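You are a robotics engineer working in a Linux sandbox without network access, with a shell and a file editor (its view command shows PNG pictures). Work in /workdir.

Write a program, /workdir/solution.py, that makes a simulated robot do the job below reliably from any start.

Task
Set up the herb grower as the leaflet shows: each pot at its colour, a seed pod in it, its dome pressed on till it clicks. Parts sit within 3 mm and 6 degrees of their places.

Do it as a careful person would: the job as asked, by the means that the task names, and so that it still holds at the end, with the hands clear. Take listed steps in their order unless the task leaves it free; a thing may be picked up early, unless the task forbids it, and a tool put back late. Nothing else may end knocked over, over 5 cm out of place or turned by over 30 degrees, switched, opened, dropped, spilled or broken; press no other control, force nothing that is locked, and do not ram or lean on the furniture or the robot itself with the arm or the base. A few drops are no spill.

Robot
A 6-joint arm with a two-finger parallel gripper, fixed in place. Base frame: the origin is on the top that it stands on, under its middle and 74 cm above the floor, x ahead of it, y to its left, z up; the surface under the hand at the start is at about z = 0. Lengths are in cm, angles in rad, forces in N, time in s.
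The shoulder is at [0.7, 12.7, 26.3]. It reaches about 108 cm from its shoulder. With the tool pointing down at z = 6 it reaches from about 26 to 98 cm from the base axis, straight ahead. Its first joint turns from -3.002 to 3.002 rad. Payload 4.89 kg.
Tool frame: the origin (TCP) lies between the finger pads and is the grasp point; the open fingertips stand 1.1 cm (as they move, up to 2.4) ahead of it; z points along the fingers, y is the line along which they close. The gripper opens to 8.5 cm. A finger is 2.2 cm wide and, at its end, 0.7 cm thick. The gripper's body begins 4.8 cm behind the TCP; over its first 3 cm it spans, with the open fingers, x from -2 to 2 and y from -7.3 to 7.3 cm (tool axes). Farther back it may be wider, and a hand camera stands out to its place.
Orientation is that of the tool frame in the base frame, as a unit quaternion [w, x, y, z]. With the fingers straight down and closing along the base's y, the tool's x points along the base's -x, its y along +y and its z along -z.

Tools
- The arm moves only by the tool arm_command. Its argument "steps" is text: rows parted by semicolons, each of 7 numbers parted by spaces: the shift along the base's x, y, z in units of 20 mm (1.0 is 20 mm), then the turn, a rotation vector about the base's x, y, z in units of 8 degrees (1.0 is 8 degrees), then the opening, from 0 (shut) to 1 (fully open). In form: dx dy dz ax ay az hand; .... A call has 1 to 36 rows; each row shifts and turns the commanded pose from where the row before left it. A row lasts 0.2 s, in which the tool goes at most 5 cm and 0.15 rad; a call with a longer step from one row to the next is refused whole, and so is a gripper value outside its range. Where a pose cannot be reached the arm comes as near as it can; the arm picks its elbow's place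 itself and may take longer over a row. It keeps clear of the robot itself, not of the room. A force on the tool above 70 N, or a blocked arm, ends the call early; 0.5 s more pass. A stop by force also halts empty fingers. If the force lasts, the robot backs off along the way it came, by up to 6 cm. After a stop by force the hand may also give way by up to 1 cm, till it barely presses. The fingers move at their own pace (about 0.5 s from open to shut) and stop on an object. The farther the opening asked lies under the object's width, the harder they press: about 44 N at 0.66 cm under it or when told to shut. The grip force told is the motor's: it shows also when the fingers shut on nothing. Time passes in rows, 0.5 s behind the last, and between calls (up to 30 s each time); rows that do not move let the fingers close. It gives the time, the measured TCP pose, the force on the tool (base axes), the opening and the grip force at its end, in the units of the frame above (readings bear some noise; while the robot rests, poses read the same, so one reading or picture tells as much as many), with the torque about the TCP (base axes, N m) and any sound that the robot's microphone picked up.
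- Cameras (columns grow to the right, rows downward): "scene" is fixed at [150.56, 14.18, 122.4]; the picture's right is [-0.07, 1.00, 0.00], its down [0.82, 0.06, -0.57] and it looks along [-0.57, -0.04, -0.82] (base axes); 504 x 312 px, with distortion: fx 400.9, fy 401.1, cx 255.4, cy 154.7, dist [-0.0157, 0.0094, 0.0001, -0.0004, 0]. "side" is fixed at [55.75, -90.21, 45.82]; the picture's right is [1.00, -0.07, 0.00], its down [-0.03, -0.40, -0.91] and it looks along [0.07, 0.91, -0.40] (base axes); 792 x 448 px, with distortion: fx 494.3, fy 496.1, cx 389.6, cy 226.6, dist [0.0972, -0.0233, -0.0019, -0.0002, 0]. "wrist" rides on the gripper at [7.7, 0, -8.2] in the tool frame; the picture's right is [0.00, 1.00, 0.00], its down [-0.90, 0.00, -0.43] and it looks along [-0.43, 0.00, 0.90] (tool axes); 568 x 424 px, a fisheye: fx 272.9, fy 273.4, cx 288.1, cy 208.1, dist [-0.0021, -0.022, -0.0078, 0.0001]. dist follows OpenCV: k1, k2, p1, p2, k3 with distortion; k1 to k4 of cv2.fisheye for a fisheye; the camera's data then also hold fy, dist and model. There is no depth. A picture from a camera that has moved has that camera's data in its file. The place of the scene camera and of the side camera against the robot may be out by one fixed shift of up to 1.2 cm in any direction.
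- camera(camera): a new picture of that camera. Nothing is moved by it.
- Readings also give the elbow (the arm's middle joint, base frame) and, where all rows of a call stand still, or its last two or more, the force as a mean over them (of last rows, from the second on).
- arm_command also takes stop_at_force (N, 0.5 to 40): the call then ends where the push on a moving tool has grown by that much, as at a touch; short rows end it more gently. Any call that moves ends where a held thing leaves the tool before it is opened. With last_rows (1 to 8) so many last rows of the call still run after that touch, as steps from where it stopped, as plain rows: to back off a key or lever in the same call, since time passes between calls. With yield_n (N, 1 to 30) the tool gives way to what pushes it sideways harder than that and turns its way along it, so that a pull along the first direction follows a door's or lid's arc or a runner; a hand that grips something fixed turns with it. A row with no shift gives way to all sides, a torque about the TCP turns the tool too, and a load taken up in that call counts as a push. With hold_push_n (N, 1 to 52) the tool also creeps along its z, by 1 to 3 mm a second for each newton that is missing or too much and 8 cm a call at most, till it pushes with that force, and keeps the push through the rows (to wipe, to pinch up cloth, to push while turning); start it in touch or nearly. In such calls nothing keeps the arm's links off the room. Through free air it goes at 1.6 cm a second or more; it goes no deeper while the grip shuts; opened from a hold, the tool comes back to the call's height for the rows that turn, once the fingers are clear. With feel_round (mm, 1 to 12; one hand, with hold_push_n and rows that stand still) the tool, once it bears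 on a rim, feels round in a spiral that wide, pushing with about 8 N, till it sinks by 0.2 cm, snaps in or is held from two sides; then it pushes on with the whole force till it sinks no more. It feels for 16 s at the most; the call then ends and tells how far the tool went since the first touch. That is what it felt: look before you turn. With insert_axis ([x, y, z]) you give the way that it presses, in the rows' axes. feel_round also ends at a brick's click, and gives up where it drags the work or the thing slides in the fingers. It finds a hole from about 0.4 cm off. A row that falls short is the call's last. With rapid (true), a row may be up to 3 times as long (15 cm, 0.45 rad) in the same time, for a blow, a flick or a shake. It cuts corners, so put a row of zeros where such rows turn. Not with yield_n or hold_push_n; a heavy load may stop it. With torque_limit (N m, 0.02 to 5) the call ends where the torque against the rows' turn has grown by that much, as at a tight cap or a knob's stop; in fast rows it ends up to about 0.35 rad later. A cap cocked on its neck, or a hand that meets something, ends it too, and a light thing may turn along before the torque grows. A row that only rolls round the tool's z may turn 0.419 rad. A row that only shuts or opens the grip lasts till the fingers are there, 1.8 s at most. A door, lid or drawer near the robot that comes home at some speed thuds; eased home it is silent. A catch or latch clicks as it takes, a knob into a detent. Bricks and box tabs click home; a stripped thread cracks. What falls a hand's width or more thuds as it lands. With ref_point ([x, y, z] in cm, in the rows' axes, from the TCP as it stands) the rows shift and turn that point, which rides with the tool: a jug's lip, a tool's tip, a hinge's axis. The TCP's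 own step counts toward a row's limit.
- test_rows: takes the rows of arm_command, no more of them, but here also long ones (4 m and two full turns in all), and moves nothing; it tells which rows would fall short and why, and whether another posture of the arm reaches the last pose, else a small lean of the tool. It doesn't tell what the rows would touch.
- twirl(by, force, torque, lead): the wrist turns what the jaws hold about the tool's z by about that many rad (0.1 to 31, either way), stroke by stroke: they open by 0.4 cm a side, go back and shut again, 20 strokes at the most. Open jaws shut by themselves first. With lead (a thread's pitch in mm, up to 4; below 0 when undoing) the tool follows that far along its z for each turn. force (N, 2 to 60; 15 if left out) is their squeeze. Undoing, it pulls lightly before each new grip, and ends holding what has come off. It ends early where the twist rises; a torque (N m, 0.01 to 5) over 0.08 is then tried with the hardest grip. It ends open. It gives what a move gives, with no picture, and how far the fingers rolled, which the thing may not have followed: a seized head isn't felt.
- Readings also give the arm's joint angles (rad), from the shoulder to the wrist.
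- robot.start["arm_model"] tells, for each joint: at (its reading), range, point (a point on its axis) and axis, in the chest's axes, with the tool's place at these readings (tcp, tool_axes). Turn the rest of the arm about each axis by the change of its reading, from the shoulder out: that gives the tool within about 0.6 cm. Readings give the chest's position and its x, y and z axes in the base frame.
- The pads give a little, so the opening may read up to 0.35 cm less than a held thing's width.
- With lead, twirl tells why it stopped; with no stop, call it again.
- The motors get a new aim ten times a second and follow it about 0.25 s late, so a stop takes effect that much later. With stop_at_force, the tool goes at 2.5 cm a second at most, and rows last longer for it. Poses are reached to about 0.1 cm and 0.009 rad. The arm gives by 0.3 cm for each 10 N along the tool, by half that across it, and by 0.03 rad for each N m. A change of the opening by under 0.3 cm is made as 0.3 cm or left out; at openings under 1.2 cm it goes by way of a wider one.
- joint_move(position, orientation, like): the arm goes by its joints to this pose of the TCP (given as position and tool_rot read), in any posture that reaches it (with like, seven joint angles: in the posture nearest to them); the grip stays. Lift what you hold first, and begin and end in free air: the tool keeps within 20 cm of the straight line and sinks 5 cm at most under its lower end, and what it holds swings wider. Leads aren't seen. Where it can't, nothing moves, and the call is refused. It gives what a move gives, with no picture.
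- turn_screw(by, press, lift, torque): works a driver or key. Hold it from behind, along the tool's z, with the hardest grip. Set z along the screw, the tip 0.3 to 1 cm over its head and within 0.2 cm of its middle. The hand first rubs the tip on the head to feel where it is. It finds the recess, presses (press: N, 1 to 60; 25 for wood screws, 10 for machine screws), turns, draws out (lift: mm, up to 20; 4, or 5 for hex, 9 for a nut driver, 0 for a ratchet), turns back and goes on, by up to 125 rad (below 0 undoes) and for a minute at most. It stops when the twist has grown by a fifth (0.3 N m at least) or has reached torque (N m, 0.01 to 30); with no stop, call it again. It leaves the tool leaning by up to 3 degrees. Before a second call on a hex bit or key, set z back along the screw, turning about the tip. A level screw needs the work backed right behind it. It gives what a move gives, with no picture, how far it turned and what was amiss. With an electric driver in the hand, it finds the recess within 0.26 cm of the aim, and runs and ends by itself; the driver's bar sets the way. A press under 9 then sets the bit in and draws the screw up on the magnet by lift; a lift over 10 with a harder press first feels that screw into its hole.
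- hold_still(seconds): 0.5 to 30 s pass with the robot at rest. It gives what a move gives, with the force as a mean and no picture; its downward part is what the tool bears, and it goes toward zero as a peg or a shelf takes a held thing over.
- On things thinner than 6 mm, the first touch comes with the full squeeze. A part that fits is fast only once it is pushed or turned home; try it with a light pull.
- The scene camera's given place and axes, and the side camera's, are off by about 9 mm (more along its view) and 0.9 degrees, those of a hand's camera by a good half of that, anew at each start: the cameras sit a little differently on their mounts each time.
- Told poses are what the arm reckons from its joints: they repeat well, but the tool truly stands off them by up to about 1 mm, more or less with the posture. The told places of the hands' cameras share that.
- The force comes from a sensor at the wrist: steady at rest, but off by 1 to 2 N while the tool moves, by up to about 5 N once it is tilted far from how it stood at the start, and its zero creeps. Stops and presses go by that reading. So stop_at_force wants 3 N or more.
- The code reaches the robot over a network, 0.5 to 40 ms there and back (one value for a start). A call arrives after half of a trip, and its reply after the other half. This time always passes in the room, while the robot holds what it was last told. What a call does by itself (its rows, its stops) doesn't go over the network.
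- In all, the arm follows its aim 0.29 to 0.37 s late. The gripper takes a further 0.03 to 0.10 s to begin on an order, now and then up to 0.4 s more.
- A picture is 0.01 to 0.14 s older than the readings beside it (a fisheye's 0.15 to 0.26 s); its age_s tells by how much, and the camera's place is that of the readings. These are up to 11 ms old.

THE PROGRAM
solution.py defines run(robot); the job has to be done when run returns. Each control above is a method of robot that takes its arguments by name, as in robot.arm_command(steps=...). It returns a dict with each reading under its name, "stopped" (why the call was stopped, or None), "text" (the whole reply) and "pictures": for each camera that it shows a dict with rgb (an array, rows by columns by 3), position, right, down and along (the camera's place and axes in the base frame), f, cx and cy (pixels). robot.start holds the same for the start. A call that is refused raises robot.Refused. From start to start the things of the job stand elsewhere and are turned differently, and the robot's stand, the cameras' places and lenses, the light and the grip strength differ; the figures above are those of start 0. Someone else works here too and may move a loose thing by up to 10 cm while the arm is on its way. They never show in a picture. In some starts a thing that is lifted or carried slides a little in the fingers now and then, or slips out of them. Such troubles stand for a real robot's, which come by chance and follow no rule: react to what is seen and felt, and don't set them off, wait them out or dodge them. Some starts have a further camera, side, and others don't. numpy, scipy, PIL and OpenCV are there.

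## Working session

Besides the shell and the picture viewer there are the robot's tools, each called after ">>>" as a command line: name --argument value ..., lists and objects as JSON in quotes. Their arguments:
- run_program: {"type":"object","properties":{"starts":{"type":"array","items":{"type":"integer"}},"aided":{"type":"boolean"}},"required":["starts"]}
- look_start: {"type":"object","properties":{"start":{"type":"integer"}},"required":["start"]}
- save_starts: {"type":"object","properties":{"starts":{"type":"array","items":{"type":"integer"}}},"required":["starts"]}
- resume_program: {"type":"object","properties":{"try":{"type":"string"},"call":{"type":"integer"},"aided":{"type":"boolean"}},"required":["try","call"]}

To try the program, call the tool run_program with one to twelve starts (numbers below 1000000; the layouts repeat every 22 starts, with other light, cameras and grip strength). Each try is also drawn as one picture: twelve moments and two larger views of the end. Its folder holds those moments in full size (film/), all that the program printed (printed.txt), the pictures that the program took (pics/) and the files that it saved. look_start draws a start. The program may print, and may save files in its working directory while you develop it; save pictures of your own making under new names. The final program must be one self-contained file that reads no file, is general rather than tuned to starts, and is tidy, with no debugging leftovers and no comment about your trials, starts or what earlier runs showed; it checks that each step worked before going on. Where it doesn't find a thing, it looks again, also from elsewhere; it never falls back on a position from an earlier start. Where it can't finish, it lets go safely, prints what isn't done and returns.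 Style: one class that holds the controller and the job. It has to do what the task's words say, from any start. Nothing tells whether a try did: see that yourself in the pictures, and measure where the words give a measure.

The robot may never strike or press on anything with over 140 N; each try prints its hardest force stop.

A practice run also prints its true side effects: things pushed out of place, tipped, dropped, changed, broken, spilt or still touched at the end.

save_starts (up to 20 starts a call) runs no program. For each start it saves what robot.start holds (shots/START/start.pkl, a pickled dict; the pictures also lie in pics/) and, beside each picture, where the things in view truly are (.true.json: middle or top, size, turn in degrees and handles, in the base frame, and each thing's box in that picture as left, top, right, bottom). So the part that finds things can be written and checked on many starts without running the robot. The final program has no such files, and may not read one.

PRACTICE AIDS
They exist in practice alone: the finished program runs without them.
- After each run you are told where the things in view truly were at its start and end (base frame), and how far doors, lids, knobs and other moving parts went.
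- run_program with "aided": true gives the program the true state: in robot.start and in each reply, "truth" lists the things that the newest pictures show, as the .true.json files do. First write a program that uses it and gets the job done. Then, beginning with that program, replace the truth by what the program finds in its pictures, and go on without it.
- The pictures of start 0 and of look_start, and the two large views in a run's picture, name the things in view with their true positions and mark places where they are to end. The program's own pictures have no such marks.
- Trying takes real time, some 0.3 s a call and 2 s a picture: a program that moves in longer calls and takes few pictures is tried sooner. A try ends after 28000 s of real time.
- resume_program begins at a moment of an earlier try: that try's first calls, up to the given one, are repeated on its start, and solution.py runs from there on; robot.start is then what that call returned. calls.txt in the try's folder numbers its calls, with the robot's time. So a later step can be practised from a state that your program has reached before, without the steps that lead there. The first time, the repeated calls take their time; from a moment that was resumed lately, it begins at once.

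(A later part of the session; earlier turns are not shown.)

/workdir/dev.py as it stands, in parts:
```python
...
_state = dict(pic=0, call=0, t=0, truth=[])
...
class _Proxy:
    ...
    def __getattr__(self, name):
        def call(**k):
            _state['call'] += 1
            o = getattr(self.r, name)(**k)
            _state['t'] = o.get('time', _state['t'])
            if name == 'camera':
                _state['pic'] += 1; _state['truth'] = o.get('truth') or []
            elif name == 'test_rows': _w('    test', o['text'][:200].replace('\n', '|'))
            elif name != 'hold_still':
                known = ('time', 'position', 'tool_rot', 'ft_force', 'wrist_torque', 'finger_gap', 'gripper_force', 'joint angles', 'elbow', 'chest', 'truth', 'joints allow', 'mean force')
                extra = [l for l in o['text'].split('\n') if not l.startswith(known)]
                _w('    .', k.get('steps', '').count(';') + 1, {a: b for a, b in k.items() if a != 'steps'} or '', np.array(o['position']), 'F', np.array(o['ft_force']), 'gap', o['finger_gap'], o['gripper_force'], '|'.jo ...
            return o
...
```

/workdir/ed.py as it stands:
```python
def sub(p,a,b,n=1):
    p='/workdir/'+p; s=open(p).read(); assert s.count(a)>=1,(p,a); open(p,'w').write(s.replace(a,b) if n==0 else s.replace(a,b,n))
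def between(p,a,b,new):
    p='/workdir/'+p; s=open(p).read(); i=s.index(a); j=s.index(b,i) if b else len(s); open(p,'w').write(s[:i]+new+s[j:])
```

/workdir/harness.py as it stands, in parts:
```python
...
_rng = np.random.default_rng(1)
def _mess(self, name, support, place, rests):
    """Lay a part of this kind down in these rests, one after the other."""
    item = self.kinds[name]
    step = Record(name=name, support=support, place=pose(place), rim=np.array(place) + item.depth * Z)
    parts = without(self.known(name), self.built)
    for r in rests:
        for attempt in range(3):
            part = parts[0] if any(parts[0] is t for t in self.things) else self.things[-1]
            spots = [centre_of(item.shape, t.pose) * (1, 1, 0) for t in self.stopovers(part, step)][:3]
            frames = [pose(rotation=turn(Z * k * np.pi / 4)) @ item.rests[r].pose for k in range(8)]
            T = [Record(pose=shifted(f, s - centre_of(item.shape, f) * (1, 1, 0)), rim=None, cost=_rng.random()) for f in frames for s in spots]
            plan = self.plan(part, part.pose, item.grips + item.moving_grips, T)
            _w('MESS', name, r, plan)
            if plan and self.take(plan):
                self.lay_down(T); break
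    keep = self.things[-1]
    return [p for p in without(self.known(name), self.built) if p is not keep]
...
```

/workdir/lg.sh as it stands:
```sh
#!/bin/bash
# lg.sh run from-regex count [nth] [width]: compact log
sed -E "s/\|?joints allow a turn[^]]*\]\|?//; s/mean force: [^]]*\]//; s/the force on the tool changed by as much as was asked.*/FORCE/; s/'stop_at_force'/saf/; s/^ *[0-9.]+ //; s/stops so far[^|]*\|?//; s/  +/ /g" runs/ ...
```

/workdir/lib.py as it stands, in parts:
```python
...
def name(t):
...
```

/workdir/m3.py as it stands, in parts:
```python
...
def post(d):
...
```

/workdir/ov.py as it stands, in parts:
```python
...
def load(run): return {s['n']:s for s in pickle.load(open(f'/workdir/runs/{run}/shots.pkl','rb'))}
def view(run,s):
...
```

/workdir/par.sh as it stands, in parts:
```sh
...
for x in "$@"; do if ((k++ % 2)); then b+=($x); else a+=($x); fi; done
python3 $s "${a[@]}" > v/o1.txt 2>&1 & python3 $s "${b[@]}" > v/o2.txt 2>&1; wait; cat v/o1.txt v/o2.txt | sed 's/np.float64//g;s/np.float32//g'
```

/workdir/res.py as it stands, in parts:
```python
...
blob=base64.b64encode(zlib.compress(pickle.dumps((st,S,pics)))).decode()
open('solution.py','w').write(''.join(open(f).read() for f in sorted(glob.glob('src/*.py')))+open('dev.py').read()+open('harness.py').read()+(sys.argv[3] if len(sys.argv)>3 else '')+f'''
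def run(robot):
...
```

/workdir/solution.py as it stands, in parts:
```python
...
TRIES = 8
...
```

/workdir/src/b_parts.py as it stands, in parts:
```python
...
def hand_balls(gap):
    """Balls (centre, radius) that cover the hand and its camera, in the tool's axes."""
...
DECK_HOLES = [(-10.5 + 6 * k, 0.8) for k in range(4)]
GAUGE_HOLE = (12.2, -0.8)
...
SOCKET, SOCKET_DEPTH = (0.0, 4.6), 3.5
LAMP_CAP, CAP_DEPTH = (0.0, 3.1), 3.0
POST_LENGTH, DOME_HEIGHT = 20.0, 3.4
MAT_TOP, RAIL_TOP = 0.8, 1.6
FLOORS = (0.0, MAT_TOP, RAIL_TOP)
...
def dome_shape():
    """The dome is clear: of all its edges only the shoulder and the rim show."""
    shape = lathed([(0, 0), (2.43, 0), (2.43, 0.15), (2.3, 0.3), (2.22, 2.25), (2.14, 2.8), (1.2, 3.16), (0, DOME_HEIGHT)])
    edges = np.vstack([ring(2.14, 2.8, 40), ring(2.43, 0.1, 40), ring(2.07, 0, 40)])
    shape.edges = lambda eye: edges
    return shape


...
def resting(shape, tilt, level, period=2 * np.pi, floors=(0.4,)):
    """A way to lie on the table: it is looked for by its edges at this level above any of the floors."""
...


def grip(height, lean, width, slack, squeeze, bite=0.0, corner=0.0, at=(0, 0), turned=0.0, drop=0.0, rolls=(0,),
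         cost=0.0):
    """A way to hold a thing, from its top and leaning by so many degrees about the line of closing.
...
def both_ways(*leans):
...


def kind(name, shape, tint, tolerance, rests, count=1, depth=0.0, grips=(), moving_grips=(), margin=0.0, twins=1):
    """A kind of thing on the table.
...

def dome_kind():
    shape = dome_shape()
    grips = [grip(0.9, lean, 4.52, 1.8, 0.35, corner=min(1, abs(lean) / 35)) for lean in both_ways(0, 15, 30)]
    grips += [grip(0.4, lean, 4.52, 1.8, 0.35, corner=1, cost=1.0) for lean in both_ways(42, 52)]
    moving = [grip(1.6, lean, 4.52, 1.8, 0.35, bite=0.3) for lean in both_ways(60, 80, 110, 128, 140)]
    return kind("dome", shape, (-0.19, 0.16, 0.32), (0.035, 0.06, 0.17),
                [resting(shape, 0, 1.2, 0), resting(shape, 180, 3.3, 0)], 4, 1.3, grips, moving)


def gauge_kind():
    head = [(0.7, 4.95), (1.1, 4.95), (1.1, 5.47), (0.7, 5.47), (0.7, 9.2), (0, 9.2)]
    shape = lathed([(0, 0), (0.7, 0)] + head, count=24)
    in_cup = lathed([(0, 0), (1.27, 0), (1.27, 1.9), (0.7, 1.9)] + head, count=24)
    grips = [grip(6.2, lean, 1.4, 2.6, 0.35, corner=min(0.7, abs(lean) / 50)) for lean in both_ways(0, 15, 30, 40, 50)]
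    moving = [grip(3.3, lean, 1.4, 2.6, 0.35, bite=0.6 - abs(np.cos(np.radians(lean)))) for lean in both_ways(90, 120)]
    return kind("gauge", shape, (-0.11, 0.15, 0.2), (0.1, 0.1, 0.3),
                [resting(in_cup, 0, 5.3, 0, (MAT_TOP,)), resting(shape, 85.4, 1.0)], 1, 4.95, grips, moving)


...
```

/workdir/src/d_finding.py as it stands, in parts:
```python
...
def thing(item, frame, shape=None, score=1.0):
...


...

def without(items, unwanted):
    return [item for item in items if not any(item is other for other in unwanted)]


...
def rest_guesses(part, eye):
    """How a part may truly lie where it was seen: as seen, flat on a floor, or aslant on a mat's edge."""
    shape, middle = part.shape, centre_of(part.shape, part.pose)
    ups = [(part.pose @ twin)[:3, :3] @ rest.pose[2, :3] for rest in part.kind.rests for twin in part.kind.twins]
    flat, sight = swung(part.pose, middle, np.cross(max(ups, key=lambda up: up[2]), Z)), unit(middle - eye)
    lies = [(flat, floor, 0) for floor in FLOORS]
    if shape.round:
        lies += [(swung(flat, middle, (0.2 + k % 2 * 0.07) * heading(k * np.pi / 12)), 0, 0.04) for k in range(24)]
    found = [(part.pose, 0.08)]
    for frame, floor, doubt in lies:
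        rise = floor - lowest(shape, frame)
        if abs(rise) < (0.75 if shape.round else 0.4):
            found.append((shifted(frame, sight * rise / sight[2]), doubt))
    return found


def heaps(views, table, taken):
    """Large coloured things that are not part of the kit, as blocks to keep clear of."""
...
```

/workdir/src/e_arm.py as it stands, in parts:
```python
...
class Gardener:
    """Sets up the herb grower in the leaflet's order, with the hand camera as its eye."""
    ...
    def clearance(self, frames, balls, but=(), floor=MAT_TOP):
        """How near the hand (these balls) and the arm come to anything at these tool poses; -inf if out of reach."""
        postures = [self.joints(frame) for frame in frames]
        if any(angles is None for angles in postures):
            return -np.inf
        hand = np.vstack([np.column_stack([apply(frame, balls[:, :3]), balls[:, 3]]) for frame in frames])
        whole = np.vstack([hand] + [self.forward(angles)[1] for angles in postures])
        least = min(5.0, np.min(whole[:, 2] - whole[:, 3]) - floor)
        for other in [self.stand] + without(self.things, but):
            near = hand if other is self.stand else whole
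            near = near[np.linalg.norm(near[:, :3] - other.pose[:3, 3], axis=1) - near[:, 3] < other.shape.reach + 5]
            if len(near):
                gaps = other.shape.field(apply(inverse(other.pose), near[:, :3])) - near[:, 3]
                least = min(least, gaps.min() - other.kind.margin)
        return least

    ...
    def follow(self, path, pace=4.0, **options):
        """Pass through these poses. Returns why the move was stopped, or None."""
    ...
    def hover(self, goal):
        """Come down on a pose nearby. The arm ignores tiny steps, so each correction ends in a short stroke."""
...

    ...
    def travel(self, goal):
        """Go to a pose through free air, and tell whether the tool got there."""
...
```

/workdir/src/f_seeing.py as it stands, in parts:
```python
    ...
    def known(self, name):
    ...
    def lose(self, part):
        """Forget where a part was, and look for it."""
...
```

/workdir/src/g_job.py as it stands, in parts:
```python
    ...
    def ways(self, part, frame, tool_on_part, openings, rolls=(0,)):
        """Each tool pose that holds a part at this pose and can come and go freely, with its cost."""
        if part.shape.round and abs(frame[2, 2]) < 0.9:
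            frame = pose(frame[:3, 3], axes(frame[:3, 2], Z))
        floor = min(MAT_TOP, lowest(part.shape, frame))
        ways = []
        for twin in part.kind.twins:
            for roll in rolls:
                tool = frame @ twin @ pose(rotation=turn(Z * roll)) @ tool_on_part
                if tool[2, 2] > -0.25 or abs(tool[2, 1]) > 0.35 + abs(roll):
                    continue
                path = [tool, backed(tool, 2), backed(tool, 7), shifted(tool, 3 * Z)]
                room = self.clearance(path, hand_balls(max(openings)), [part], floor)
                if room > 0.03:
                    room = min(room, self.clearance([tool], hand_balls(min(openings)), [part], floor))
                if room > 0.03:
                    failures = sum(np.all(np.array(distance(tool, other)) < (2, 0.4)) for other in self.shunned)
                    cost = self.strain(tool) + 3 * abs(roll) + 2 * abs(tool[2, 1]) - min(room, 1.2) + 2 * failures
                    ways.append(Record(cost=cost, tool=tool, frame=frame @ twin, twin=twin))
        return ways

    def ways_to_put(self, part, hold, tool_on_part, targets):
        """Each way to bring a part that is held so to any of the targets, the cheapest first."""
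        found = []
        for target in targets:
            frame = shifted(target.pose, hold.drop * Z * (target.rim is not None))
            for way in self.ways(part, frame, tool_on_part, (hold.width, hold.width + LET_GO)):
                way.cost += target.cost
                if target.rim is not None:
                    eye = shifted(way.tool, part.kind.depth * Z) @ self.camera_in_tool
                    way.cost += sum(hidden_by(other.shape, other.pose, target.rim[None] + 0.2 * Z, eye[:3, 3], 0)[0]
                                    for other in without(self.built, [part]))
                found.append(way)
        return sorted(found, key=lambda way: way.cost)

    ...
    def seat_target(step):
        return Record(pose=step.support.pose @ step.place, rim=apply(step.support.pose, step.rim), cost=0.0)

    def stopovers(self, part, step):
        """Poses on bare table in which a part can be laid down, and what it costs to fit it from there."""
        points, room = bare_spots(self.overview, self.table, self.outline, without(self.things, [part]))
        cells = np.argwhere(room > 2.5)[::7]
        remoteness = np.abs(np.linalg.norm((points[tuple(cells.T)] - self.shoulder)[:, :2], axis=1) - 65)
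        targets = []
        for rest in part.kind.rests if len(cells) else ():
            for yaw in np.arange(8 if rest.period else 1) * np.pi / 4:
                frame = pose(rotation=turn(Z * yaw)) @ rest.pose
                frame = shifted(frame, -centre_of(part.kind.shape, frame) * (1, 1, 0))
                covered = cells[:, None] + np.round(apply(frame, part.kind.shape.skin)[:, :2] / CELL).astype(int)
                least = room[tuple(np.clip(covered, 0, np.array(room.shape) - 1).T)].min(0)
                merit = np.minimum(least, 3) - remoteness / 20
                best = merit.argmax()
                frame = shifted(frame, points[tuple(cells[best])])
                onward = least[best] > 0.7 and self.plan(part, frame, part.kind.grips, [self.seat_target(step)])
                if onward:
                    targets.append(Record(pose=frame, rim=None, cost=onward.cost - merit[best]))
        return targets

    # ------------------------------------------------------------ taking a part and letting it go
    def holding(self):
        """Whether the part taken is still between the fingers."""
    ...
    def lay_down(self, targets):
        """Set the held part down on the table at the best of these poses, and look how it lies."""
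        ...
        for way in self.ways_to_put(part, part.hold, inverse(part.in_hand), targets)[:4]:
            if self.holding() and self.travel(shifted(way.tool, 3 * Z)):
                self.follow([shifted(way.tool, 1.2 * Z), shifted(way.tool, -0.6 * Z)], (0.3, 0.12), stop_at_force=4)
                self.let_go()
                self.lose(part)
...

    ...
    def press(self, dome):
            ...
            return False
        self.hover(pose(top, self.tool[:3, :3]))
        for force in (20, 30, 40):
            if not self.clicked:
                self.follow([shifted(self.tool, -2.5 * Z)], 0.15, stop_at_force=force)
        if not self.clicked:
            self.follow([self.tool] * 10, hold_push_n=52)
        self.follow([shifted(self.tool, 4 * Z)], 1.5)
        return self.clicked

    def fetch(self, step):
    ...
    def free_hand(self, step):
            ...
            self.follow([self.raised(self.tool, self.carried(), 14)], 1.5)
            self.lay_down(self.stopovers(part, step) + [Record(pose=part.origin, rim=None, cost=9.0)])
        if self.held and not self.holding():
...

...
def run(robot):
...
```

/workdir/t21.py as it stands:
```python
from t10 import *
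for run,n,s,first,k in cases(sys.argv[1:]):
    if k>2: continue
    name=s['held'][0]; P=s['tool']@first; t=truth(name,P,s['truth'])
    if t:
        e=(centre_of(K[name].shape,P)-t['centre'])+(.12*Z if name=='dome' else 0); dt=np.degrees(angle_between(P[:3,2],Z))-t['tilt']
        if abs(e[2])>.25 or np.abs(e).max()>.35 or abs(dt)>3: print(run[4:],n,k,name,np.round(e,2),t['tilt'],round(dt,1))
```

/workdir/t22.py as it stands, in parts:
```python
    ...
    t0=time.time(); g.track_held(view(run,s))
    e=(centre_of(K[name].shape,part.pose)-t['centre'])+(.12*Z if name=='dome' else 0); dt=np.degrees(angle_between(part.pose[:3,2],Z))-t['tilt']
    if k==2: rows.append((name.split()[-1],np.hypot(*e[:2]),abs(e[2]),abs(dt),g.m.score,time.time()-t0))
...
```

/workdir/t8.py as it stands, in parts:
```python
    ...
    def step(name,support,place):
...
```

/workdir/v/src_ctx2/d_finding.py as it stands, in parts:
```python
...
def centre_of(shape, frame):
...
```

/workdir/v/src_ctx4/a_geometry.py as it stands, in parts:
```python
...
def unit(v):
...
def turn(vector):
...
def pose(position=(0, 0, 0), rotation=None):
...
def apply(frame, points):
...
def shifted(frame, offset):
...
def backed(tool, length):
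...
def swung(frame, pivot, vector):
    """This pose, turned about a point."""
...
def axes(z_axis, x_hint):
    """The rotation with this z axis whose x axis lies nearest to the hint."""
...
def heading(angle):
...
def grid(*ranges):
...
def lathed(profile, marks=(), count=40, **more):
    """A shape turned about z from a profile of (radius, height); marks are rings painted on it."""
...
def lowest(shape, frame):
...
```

View /workdir/v/a.png

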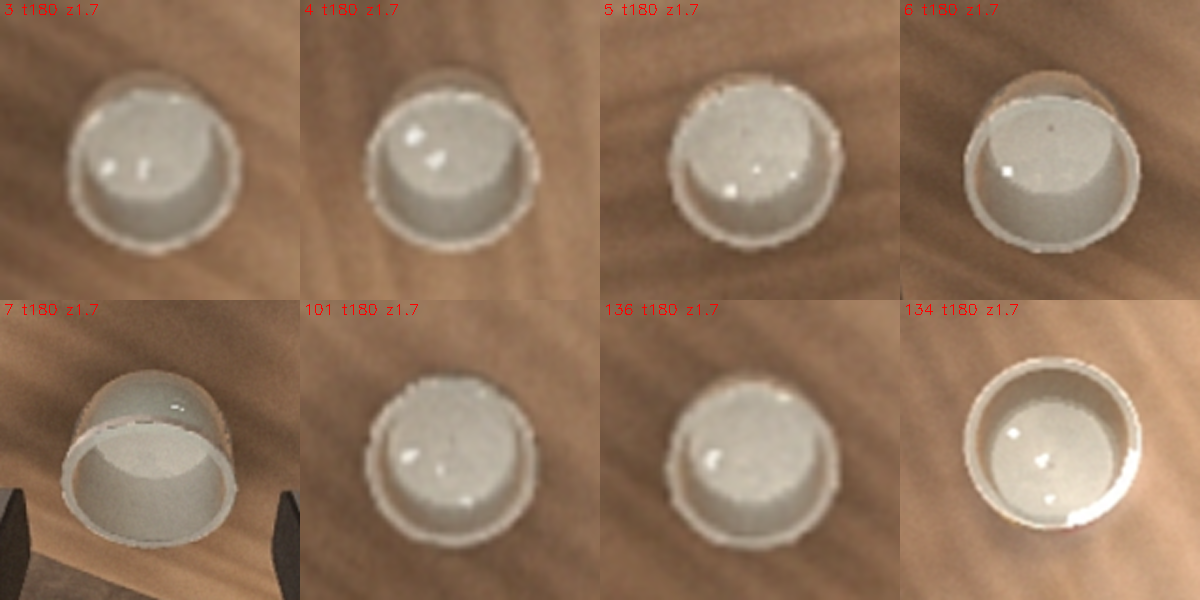

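```bash
cd /workdir && python3 - <<'E'
from ed import *
between('src/b_parts.py','def dome_kind','def gauge_kind','''def dome_kind():
    shape = dome_shape()
    grips = [grip(0.9, lean, 4.52, 1.8, 0.35, corner=min(1, abs(lean) / 35)) for lean in both_ways(0, 15, 30)]
    moving = [grip(0.7, lean, 4.6, 1.8, 0.35, bite=0.3 - 1.1 * abs(np.cos(np.radians(lean))) * (abs(lean) > 150))
              for lean in both_ways(60, 90, 128, 135, 142, 160, 180)]
    return kind("dome", shape, (-0.19, 0.16, 0.32), (0.035, 0.06, 0.17),
                [resting(shape, 0, 1.2, 0), resting(shape, 180, 3.3, 0)], 4, 1.3, grips, moving)


''')
sub('src/d_finding.py','''    if shape.round:
        lies +=''','''    if shape.round:
        lies += [(swung(flat, middle, np.pi * (X if abs(flat[2, 2]) > 0.5 else Z)), floor, 0.04) for floor in FLOORS]
        lies +=''')
sub('src/d_finding.py','as seen, flat on a floor, or aslant on a mat\'s edge','as seen, flat on a floor, end for end, or aslant on a mat\'s edge')
sub('src/e_arm.py','least = min(5.0, np.min(whole[:, 2] - whole[:, 3]) - floor)','least = min(5.0, np.min(whole[:, 2] - whole[:, 3] - np.where(whole[:, 3] < 1.2, floor, MAT_TOP)))')
sub('src/e_arm.py','''these tool poses; -inf if out of reach."""''','''these tool poses; -inf if out of reach.
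        The fingers may come as low as floor."""''')
sub('src/g_job.py','floor = min(MAT_TOP, lowest(part.shape, frame))','floor = np.clip(lowest(part.shape, frame), 0, MAT_TOP)')
sub('src/g_job.py','way.cost += target.cost','way.cost, way.target = way.cost + target.cost, target')
sub('src/g_job.py','''        return Record(pose=step.support.pose @ step.place, rim=apply(step.support.pose, step.rim), cost=0.0)
''','''        return target(step.support.pose @ step.place, rim=apply(step.support.pose, step.rim))
''')
sub('src/g_job.py','''                    targets.append(Record(pose=frame, rim=None, cost=onward.cost - merit[best]))
        return targets
''','''                    targets.append(target(frame, onward.cost - merit[best]))
        if part.kind.name == "dome" and part.pose[2, 2] < 0:
            targets += [tipped for upright in targets for tipped in tipped_targets(upright)]
        return targets
''')
sub('src/g_job.py','Record(pose=part.origin, rim=None, cost=9.0)','target(part.origin, 9.0)')
sub('src/g_job.py','''        for target in targets:
            frame = shifted(target.pose, hold.drop * Z * (target.rim is not None))''','''        for place in targets:
            frame = shifted(place.pose, hold.drop * Z * (place.rim is not None))''')
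sub('src/g_job.py','way.cost, way.target = way.cost + target.cost, target','way.cost, way.target = way.cost + place.cost, place')
sub('src/g_job.py','if target.rim is not None:','if place.rim is not None:')
sub('src/g_job.py','target.rim[None]','place.rim[None]')
sub('src/g_job.py','''            if self.holding() and self.travel(shifted(way.tool, 3 * Z)):
                self.follow([shifted(way.tool, 1.2 * Z), shifted(way.tool, -0.6 * Z)], (0.3, 0.12), stop_at_force=4)
''','''            above, *approach = [shifted(way.tool, offset) for offset in way.target.approach]
            if self.holding() and self.travel(above):
                self.follow(approach, (0.3, 0.12), stop_at_force=way.target.force)
''')
sub('src/d_finding.py','def without(','''def target(frame, cost=0.0, rim=None, approach=(3 * Z, 1.2 * Z, -0.6 * Z), force=4):
    """A pose to bring a part to: a seat with this rim, or a place on the table that is approached by these offsets."""
    return Record(pose=frame, cost=cost, rim=rim, approach=approach, force=force)


def tipped_targets(upright):
    """A dome cannot lie on its side, nor can the hand turn it right over so near the table. So it is stood on the edge
    of its rim and drawn back and down, which rolls it between the pads till it falls upright."""
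    targets = []
    for tilt, direction in grid((1.15, 1.25, 1.4), np.arange(12) * np.pi / 6):
        ahead, pads = heading(direction), upright.pose[:3, 3] + 1.5 * Z
        frame = swung(shifted(upright.pose, 1.1 * Z), pads, tilt * np.cross(Z, ahead))
        targets.append(target(frame, upright.cost + 8 * tilt, None, (4 * Z + 2 * ahead, Z + 2 * ahead, 0 * Z), 28))
    return targets


def without(''')
between('src/g_job.py','        self.hover(pose(top, self.tool[:3, :3]))','        if not self.clicked:\n            self.follow([self.tool] * 10','''        self.hover(pose(top, self.tool[:3, :3]))
        if not self.follow([shifted(self.tool, -1.6 * Z)], 0.15, stop_at_force=8) and not self.clicked:
            self.follow([shifted(self.tool, 5 * Z)], 1.5)
            self.lose(dome)
            return False
        for force in (15, 25, 35):
            if not self.clicked:
                self.follow([shifted(self.tool, -2 * Z)], 0.15, stop_at_force=force)
''')
sub('dev.py',"            _state['call'] += 1\n","            _state['call'] += 1\n            if _state['call'] > _state.get('limit', 1300): raise KeyError('call limit')\n")
sub('harness.py','Record(pose=shifted(f, s - centre_of(item.shape, f) * (1, 1, 0)), rim=None, cost=_rng.random())','target(shifted(f, s - centre_of(item.shape, f) * (1, 1, 0)), _rng.random())')
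E
./build.sh; grep -n "c52[4-7] " runs/019_start313/log.txt | cut -c1-150 | head; ./lg.sh 018_start313 '>> press' 8 1 200; grep -n "c39[0-3] " runs/018_start317/log.txt | head -3 | cut -c1-100; python3 - <<'E'
import pickle
for s in pickle.load(open('/workdir/runs/018_start317/steps.pkl','rb')): print(s['k'],s['name'],s['call'],end='; ')
E
```

```text
1617 solution.py
455:1227.1 c524    track dome<66.71 -8.28 3.44 tilt179.1 yaw-180.0> (pic134,pic135) -> True TRUE[66.6, -8.4, 1.7] y111.0 t180 err[0.08 0.12 0.16]
456:1230.8 c525     . 11 {'stop_at_force': 5} [67.91 -8.00 3.30] F [0.70 -1.00 -1.70] gap 6.32 0.00 
457:1232.1 c526     . 2  [67.94 -8.00 3.33] F [0.20 -0.70 1.10] gap 4.52 17.10 
458:1233.6 c527     . 4  [67.93 -8.01 6.30] F [0.70 -0.90 -1.90] gap 4.52 16.60 
459:1233.6 c527    take -> True 
460:1233.6 c527 >> lay_down (R,R,R,R,..24)
c297 >> press dome<45.92 -2.54 7.32 tilt0.0 yaw41.0>
c298 . 2 [45.97 -2.49 16.78] F [0.20 0.00 -0.80] gap 0.00 37.90 
c299 . 6 [45.89 -2.59 13.89] F [0.40 -0.50 0.20] gap 0.00 38.00 
c300 . 4 [45.87 -2.54 13.85] F [0.90 -0.10 0.60] gap 0.00 38.20 
c301 . 4 [45.98 -2.54 13.82] F [0.30 0.20 0.40] gap 0.00 38.50 
c302 . 17 {saf: 20} [46.02 -2.54 13.24] F [0.00 0.20 2.20] gap 0.00 38.00 stopped in row 10: FORCE
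c303 . 17 {saf: 30} [46.02 -2.53 13.13] F [0.10 -0.10 1.00] gap 0.00 37.70 heard: snap|stopped in row 10: FORCE
c304 . 3 [45.91 -2.52 17.11] F [0.30 0.10 -0.70] gap 0.00 37.90 
568: 678.5 c390     . 14  [37.66 -6.70 27.03] F [-0.60 -1.10 1.50] gap 5.32 0.10 
569: 678.5 c390    travel <37.68 -6.66 27.09 tilt172.3 yaw116.3> -> True 
570: 679.5 c392    add dome (pic83,pic84,pic85) -> True 
0 deck 40; 1 gauge 64; 2 green pot 88; 3 purple pot 112; 4 yellow pot 136; 5 red pot 160; 6 pod 184; 7 pod 206; 8 pod 228; 9 pod 251; 10 dome 281; 11 dome 309; 12 dome 340; 13 dome 371; 
```

```bash
cd /workdir && python3 - <<'E'
from ed import *
sub('src/g_job.py','for force in (15, 25, 35):','for force in (20, 30, 40):')
sub('harness.py',"@ item.rests[r].pose for","@ (item.rests[r] if r < 9 else resting(item.shape, r, 0)).pose for")
E
python3 res.py 018_start317 13 "_state['limit']=150"
```

```text
resume 018_start317 at call 371 dome
```

>>> resume_program --try "018_start317" --call 383 --aided true

```text
start 317: the program ran to its end; ended at 941 s after 150 calls; force stops 0; side effects: herb lamp is still touched; picture: runs/020_start317/film.png
truly, at the start (base frame, cm): herb grower base middle [51.7, 12.3, 3.5], turned -122.0 degrees; bamboo deck middle [88.0, 17.5, 2.0], turned 138.0 degrees; water gauge middle [91.3, 41.1, 5.4], turned -132.0 degrees; green net pot middle [48.1, -15.6, 3.4], turned -135.0 degrees; peat seed pod middle [41.5, -23.3, 3.5], turned 153.0 degrees; purple net pot middle [61.7, -27.2, 3.4], turned 171.0 degrees; peat seed pod middle [53.4, -32.9, 3.5], turned -135.0 degrees; yellow net pot middle [38.9, -13.4, 3.4], turned 170.0 degrees; peat seed pod middle [25.6, -1.0, 2.7], turned -175.0 degrees; red net pot middle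 [53.7, -21.2, 3.4], turned -135.0 degrees; peat seed pod middle [47.7, -27.2, 3.5], turned -135.0 degrees; lamp post middle [105.0, 28.7, 2.4], turned 48.0 degrees; grow lamp middle [95.8, 26.0, 3.4], turned -42.0 degrees; seedling dome middle [36.1, -27.6, 2.5], turned -135.0 degrees; seedling dome middle [32.4, -37.3, 1.7], turned 55.0 degrees; seedling dome middle [31.9, -18.6, 2.5], turned -15.0 degrees
truly, at the end (base frame, cm): herb grower base middle [51.7, 12.3, 3.5], turned -122.0 degrees; bamboo deck middle [50.4, 13.1, 6.6], turned -122.0 degrees; water gauge middle [43.2, 3.2, 6.6], turned 135.0 degrees; green net pot middle [56.7, 21.6, 6.0], turned -92.0 degrees; peat seed pod middle [50.2, 11.4, 6.5], turned -147.0 degrees; purple net pot middle [53.5, 16.5, 6.0], turned 178.0 degrees; peat seed pod middle [56.6, 21.6, 6.5], turned -77.0 degrees; yellow net pot middle [50.2, 11.5, 6.0], turned -148.0 degrees; peat seed pod middle [47.2, 6.2, 6.5], turned 177.0 degrees; red net pot middle [47.2, 6.3, 6.0], turned -92.0 degrees; peat seed pod middle [53.5, 16.5, 6.5], turned -93.0 degrees; lamp post middle [55.6, 9.8, 13.5], turned 58.0 degrees; grow lamp middle [53.3, 11.2, 25.7], turned -122.0 degrees; seedling dome middle [50.2, 11.5, 9.0], turned -122.0 degrees; seedling dome middle [53.5, 16.5, 9.0], turned 157.0 degrees; seedling dome middle [47.2, 6.3, 9.0], turned 118.0 degrees
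in picture
    return make_view(self.robot.camera(camera="wrist")["pictures"]["wrist"], self.tool, self.gap, self.mount)
                     ~~~~~~~~~~~~~~~~~^^^^^^^^^^^^^^^^
  File "solution.py", line 1560, in call
    if _state['call'] > _state.get('limit', 1300): raise KeyError('call limit')
                                                   ^^^^^^^^^^^^^^^^^^^^^^^^^^^^
KeyError: 'call limit'
```

```bash
cd /workdir; ./lg.sh 020_start317 '>> search' 42 1 190 | grep -v "note base\|note seat \|note held" | grep -v "^c[0-9]* \. [0-9]* \[.*gap [5-8]"
```

```text
c4 >> search dome [31.87 -18.81 2.12]
c13 add dome (pic2,pic3,pic4) -> True 
c13 search -> None 
c13 lose -> None 
c13 take -> False 
c13 >> take plan(dome<46.37 -21.90 3.78 tilt176.2 yaw-180.0> c6.61 lean128 <45.65 -20.66 4.32 tilt131.7 yaw118.8>)
c16 track dome<46.25 -21.71 3.98 tilt179.2 yaw180.0> (pic5) -> True TRUE[46.4, -21.9, 2.5] y-62.0 t180 err[-0.18 0.19 -0.10]
c17 . 8 {saf: 5} [44.35 -18.49 6.38] F [0.00 0.40 0.70] gap 6.33 0.00 
c19 track dome<46.33 -22.13 3.98 tilt177.1 yaw180.0> (pic5,pic6) -> True TRUE[46.4, -21.9, 2.5] y-62.0 t180 err[-0.10 -0.17 -0.10]
c20 . 11 {saf: 5} [45.62 -20.82 4.43] F [-0.10 -0.60 0.90] gap 6.33 0.10 
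c21 . 2 [45.61 -20.81 4.45] F [-0.50 -0.30 1.40] gap 4.52 13.80 
c22 . 4 [45.60 -20.80 7.47] F [1.00 0.10 1.00] gap 4.52 13.50 
c22 >> lay_down (R,R,R,R,..37)
c23 . 36 [69.65 -6.52 10.66] F [-1.30 -1.90 0.90] gap 4.52 13.60 
c24 . 8 [70.48 -4.28 6.55] F [-0.40 -1.20 1.90] gap 4.52 14.30 
c25 . 29 {saf: 28} [71.36 -5.82 2.74] F [-2.80 1.80 5.40] gap 4.52 13.80 
c27 >> lose dome<70.87 -4.98 1.53 tilt65.5 yaw-59.4>
c27 >> search dome [70.15 -3.74 2.20]
c36 add dome (pic7,pic8,pic9) -> True 
c36 search -> None 
c36 lose -> None 
c36 lay_down -> None 
c36 >> take plan(dome<71.31 -6.00 0.05 tilt1.1 yaw0.0> c-0.08 lean0 <71.36 -6.01 3.12 tilt178.9 yaw-180.0>)
c39 track dome<71.39 -5.93 0.01 tilt0.3 yaw0.0> (pic10) -> True TRUE[71.5, -6.0, 1.7] y120.0 t0 err[-0.09 0.05 -0.11]
c40 . 9 {saf: 5} [71.44 -5.94 6.06] F [-0.90 -1.10 1.30] gap 6.37 0.00 
c42 track dome<71.38 -5.94 0.01 tilt0.3 yaw0.0> (pic10,pic11) -> True TRUE[71.5, -6.0, 1.7] y120.0 t0 err[-0.10 0.05 -0.11]
c43 . 10 {saf: 5} [71.40 -5.87 3.04] F [-0.30 -1.00 1.20] gap 6.37 0.10 
c44 . 2 [71.40 -5.87 3.06] F [-0.50 -0.70 1.70] gap 4.48 14.60 
c45 . 4 [71.40 -5.87 6.03] F [0.70 -1.70 -0.70] gap 4.48 14.00 
c46 . 22 [47.02 6.33 16.72] F [0.50 -1.40 0.70] gap 4.48 13.40 
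c48 track_held pic12 (0,0.40,0.80,1.30,..7) -> None TRUE[47.1, 6.3, 15.3] y118.0 t0 err[-0.10 0.01 -0.05] in_hand<0.05 0.01 3.04 tilt179.8 yaw-180.0>
```

```bash
cd /workdir && python3 - <<'E'
from ed import *
sub('src/b_parts.py','''    shape = lathed([(0, 0), (2.43, 0), (2.43, 0.15), (2.3, 0.3), (2.22, 2.25), (2.14, 2.8), (1.2, 3.16), (0, DOME_HEIGHT)])''','''    shape = lathed([(0, 0), (2.43, 0), (2.43, 0.15), (2.3, 0.3), (2.22, 2.25), (2.14, 2.8), (1.2, 3.2),
                    (0.3, DOME_HEIGHT), (0, DOME_HEIGHT)])''')
sub('t21.py',"+(.12*Z if name=='dome' else 0)","");sub('t22.py',"+(.12*Z if name=='dome' else 0)","")
E
cat > st.py <<'E'
"""state(run,n): an offline Gardener as it stood at picture n of a logged run"""
from t10 import *
def state(run,n,S=None):
    S=S or load(run); s=S[n]; i=int(run.split('start')[1])%22
    g=Gardener(Record(start=pickle.load(open(f'/workdir/shots/{i}/start.pkl','rb'))))
    st=[x for x in pickle.load(open(f'runs/{run}/steps.pkl','rb')) if x and x['call']<=s['call']][-1]
    g.mount,g.table,g.outline,g.tool,g.gap=st['mount'],st['table'],st['outline'],s['tool'],s['gap']
    g.things=[thing(g.kinds[m],P) for m,P in s['things'] if m!='heap']; g.base=g.things[0]
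    B=[st['things'][j] for j in st['built']]
    g.built=[t for t in g.things if any(m==t.kind.name and np.linalg.norm((P-t.pose)[:3,3])<1 for m,P,_ in B)]
    g.overview=[view(run,dict(S[k],mount=g.mount)) for k in sorted(S)[:13]]; g.things+=heaps(g.overview,g.table,g.things)
    return g
def step_for(g,name):
    kn=lambda n:[t for t in g.built if t.kind.name.endswith(n)]
    sup,place={'deck':lambda:(g.base,(0,-1.5,6.2)),'gauge':lambda:(kn('deck')[0],(*GAUGE_HOLE,.8-4.95)),'pot':lambda:(kn('deck')[0],(*DECK_HOLES[len(kn('pot'))],.8-3.58)),
      'pod':lambda:(kn('pot')[len(kn('pod'))],(0,0,.38)),'dome':lambda:(kn('pot')[len(kn('dome'))],(0,0,3.9)),'post':lambda:(g.base,(*SOCKET,3.5)),'lamp':lambda:(kn('post')[0],(0,-3.1,17))}[name.split()[-1]]()
    item=g.kinds[name]; rim=np.array(place)+(LAMP_CAP+(item.depth,) if name=='lamp' else item.depth*Z)
    return Record(name=name,support=sup,place=pose(place),rim=rim)
E
cat > t25.py <<'E'
from st import *
g=state('018_start321',110); print([(t.kind.name,np.round(centre_of(t.shape,t.pose),1)) for t in g.things if t not in [] ][-4:] if 0 else '', g.shoulder)
P=pose((99.27,32.0,0.75),axes(unit((104-99.27,23.19-32,0)),Z)); post=thing(g.kinds['post'],P); g.things=without(g.things,g.known('post'))+[post]
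for hold in post.kind.moving_grips:
    W=g.ways(post,P,hold.pose,(hold.width,hold.opening),hold.rolls)
    if W: print('ok',hold.lean,len(W))
best=[]
for hold in post.kind.moving_grips:
  for tw in post.kind.twins:
    for roll in hold.rolls:
        tool=P@tw@pose(rotation=turn(Z*roll))@hold.pose
        if tool[2,2]>-.25 or abs(tool[2,1])>.35+abs(roll): continue
        r=[g.clearance([f],hand_balls(3.6),[post],0) for f in (tool,backed(tool,7),shifted(tool,3*Z))]
        if min(r)>-9: best.append((round(min(r),2),round(np.degrees(hold.lean)),roll,np.round(tool[:3,3],1)))
for b in sorted(best,key=lambda b:-b[0])[:8]: print(b)
E
python3 t25.py | sed 's/np.float64//g'
```

```text
 [5.99e+00 2.00e-02 2.63e+01]
((-0.31), -120, 0.3, array([99. , 31.2,  2.7]))
((-0.31), 120, 0.3, array([99. , 31.2,  2.7]))
((-0.31), -120, 0.3, array([100.8,  27.9,   2.7]))
((-0.31), 120, 0.3, array([100.8,  27.9,   2.7]))
((-0.32), -110, 0.3, array([99.2, 30.8,  2.7]))
((-0.32), 110, 0.3, array([99.2, 30.8,  2.7]))
((-0.32), -110, 0.3, array([101. ,  27.5,   2.7]))
((-0.32), 110, 0.3, array([101. ,  27.5,   2.7]))
```

```bash
cd /workdir && python3 - <<'E'
from ed import *
between('src/b_parts.py','    moving = [grip(height, lean, 1.6, 2.0','    return kind("post"','''    moving = [grip(height, lean, 1.6, slack, 0.9, bite=bite - 1.1 * abs(np.cos(np.radians(lean))),
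                   rolls=both_ways(0, 0.15, 0.3, 0.45), cost=abs(height - 10) / 12 + cost)
              for height in (1.8, 5.5, 8, 10, 14, 18.2) for lean in both_ways(55, 70, 90, 110, 120, 135)
              for bite, slack, cost in ((0.62, 2.0, 0), (0.1, 1.2, 2))]
''')
E
python3 t25.py | sed 's/np.float64//g' | head -8; time ./par.sh t8.py 0 7 18 19 | cut -c1-250
./build.sh; cat harness.py >> solution.py; cat >> solution.py <<'E'
_DROP = dict(deck=1, gauge=2, pot=1, pod=1, dome=1, post=2, lamp=2); SWINGS = (0, -11); TRIES = 7; _state['limit'] = 1500
_search = Gardener.search
def _s(self, *a):
    global SWINGS
    SWINGS = (0,); _search(self, *a)
Gardener.search = _s
E
python3 -m py_compile solution.py
```

```text
 [5.99e+00 2.00e-02 2.63e+01]
ok -2.0943951023931953 1
ok -1.9198621771937625 1
ok -1.5707963267948966 1
ok 1.5707963267948966 1
ok 1.9198621771937625 1
ok 2.0943951023931953 1
ok -2.0943951023931953 1
0: gpyr pur -0.5/-40; pod 0.0/30; pos VIA 7 -0.4/-120 roll10 h2 elb0.44 at [71. -5.] dir45; lam -0.4/24;  13s
18: gpyr gau -1.3/-30; pos VIA 8 1.2/-110 roll27 h2 elb0.56 at [71.  4.] dir45; lam -0.4/-24;  14s
7: gpyr gau -1.3/-30; pos VIA 8 1.2/-110 roll27 h2 elb0.56 at [71. -4.] dir45; lam -0.3/24;  14s
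19: gpyr gau -1.4/-30; pod VIA 9 -3.1/110 roll0 h3 elb2.53 at [70. -9.] dir-135; pos VIA 7 0.5/-110 roll19 h2 elb0.39 at [69. -9.] dir0; lam -0.1/24;  14s
1619 solution.py
real	0m30.070s
user	0m57.626s
sys	0m0.606s
```

```bash
cd /workdir && ls && wc -l src/*.py solution.py && tail -5 solution.py && cat build.sh
```

```text
__pycache__
ba.py
build.sh
col.py
col2.py
crop.py
data.py
dev.py
dg.sh
ed.py
ex1.py
exbase.py
geo.py
harness.py
lg.sh
lib.py
m2.py
m3.py
measure.py
mkexp.py
mont.py
mount2.npy
off.py
ortho.py
ov.py
ov2.py
par.sh
pics
pv.py
res.py
runs
shots
solution.py
src
st.py
start0
t1.py
t10.py
t10b.py
t11.py
t12.py
t13.py
t14.py
t15.py
t16.py
t17.py
t18.py
t19.py
t2.py
t20.py
t21.py
t22.py
t23.py
t24.py
t25.py
t3.py
t4.py
t5.py
t6.py
t7.py
t8.py
t9.py
truth.py
v
x.py
x1.py
x2.py
   202 src/a_geometry.py
   206 src/b_parts.py
   194 src/c_camera.py
   218 src/d_finding.py
   220 src/e_arm.py
   175 src/f_seeing.py
   317 src/g_job.py
  1688 solution.py
  3220 total
_search = Gardener.search
def _s(self, *a):
    global SWINGS
    SWINGS = (0,); _search(self, *a)
Gardener.search = _s
#!/bin/bash
# ./build.sh -> development build with logging; ./build.sh final -> the plain program
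cd /workdir; cat src/*.py > solution.py; [ "$1" = final ] || cat dev.py >> solution.py; python3 -m py_compile solution.py && wc -l solution.py
```

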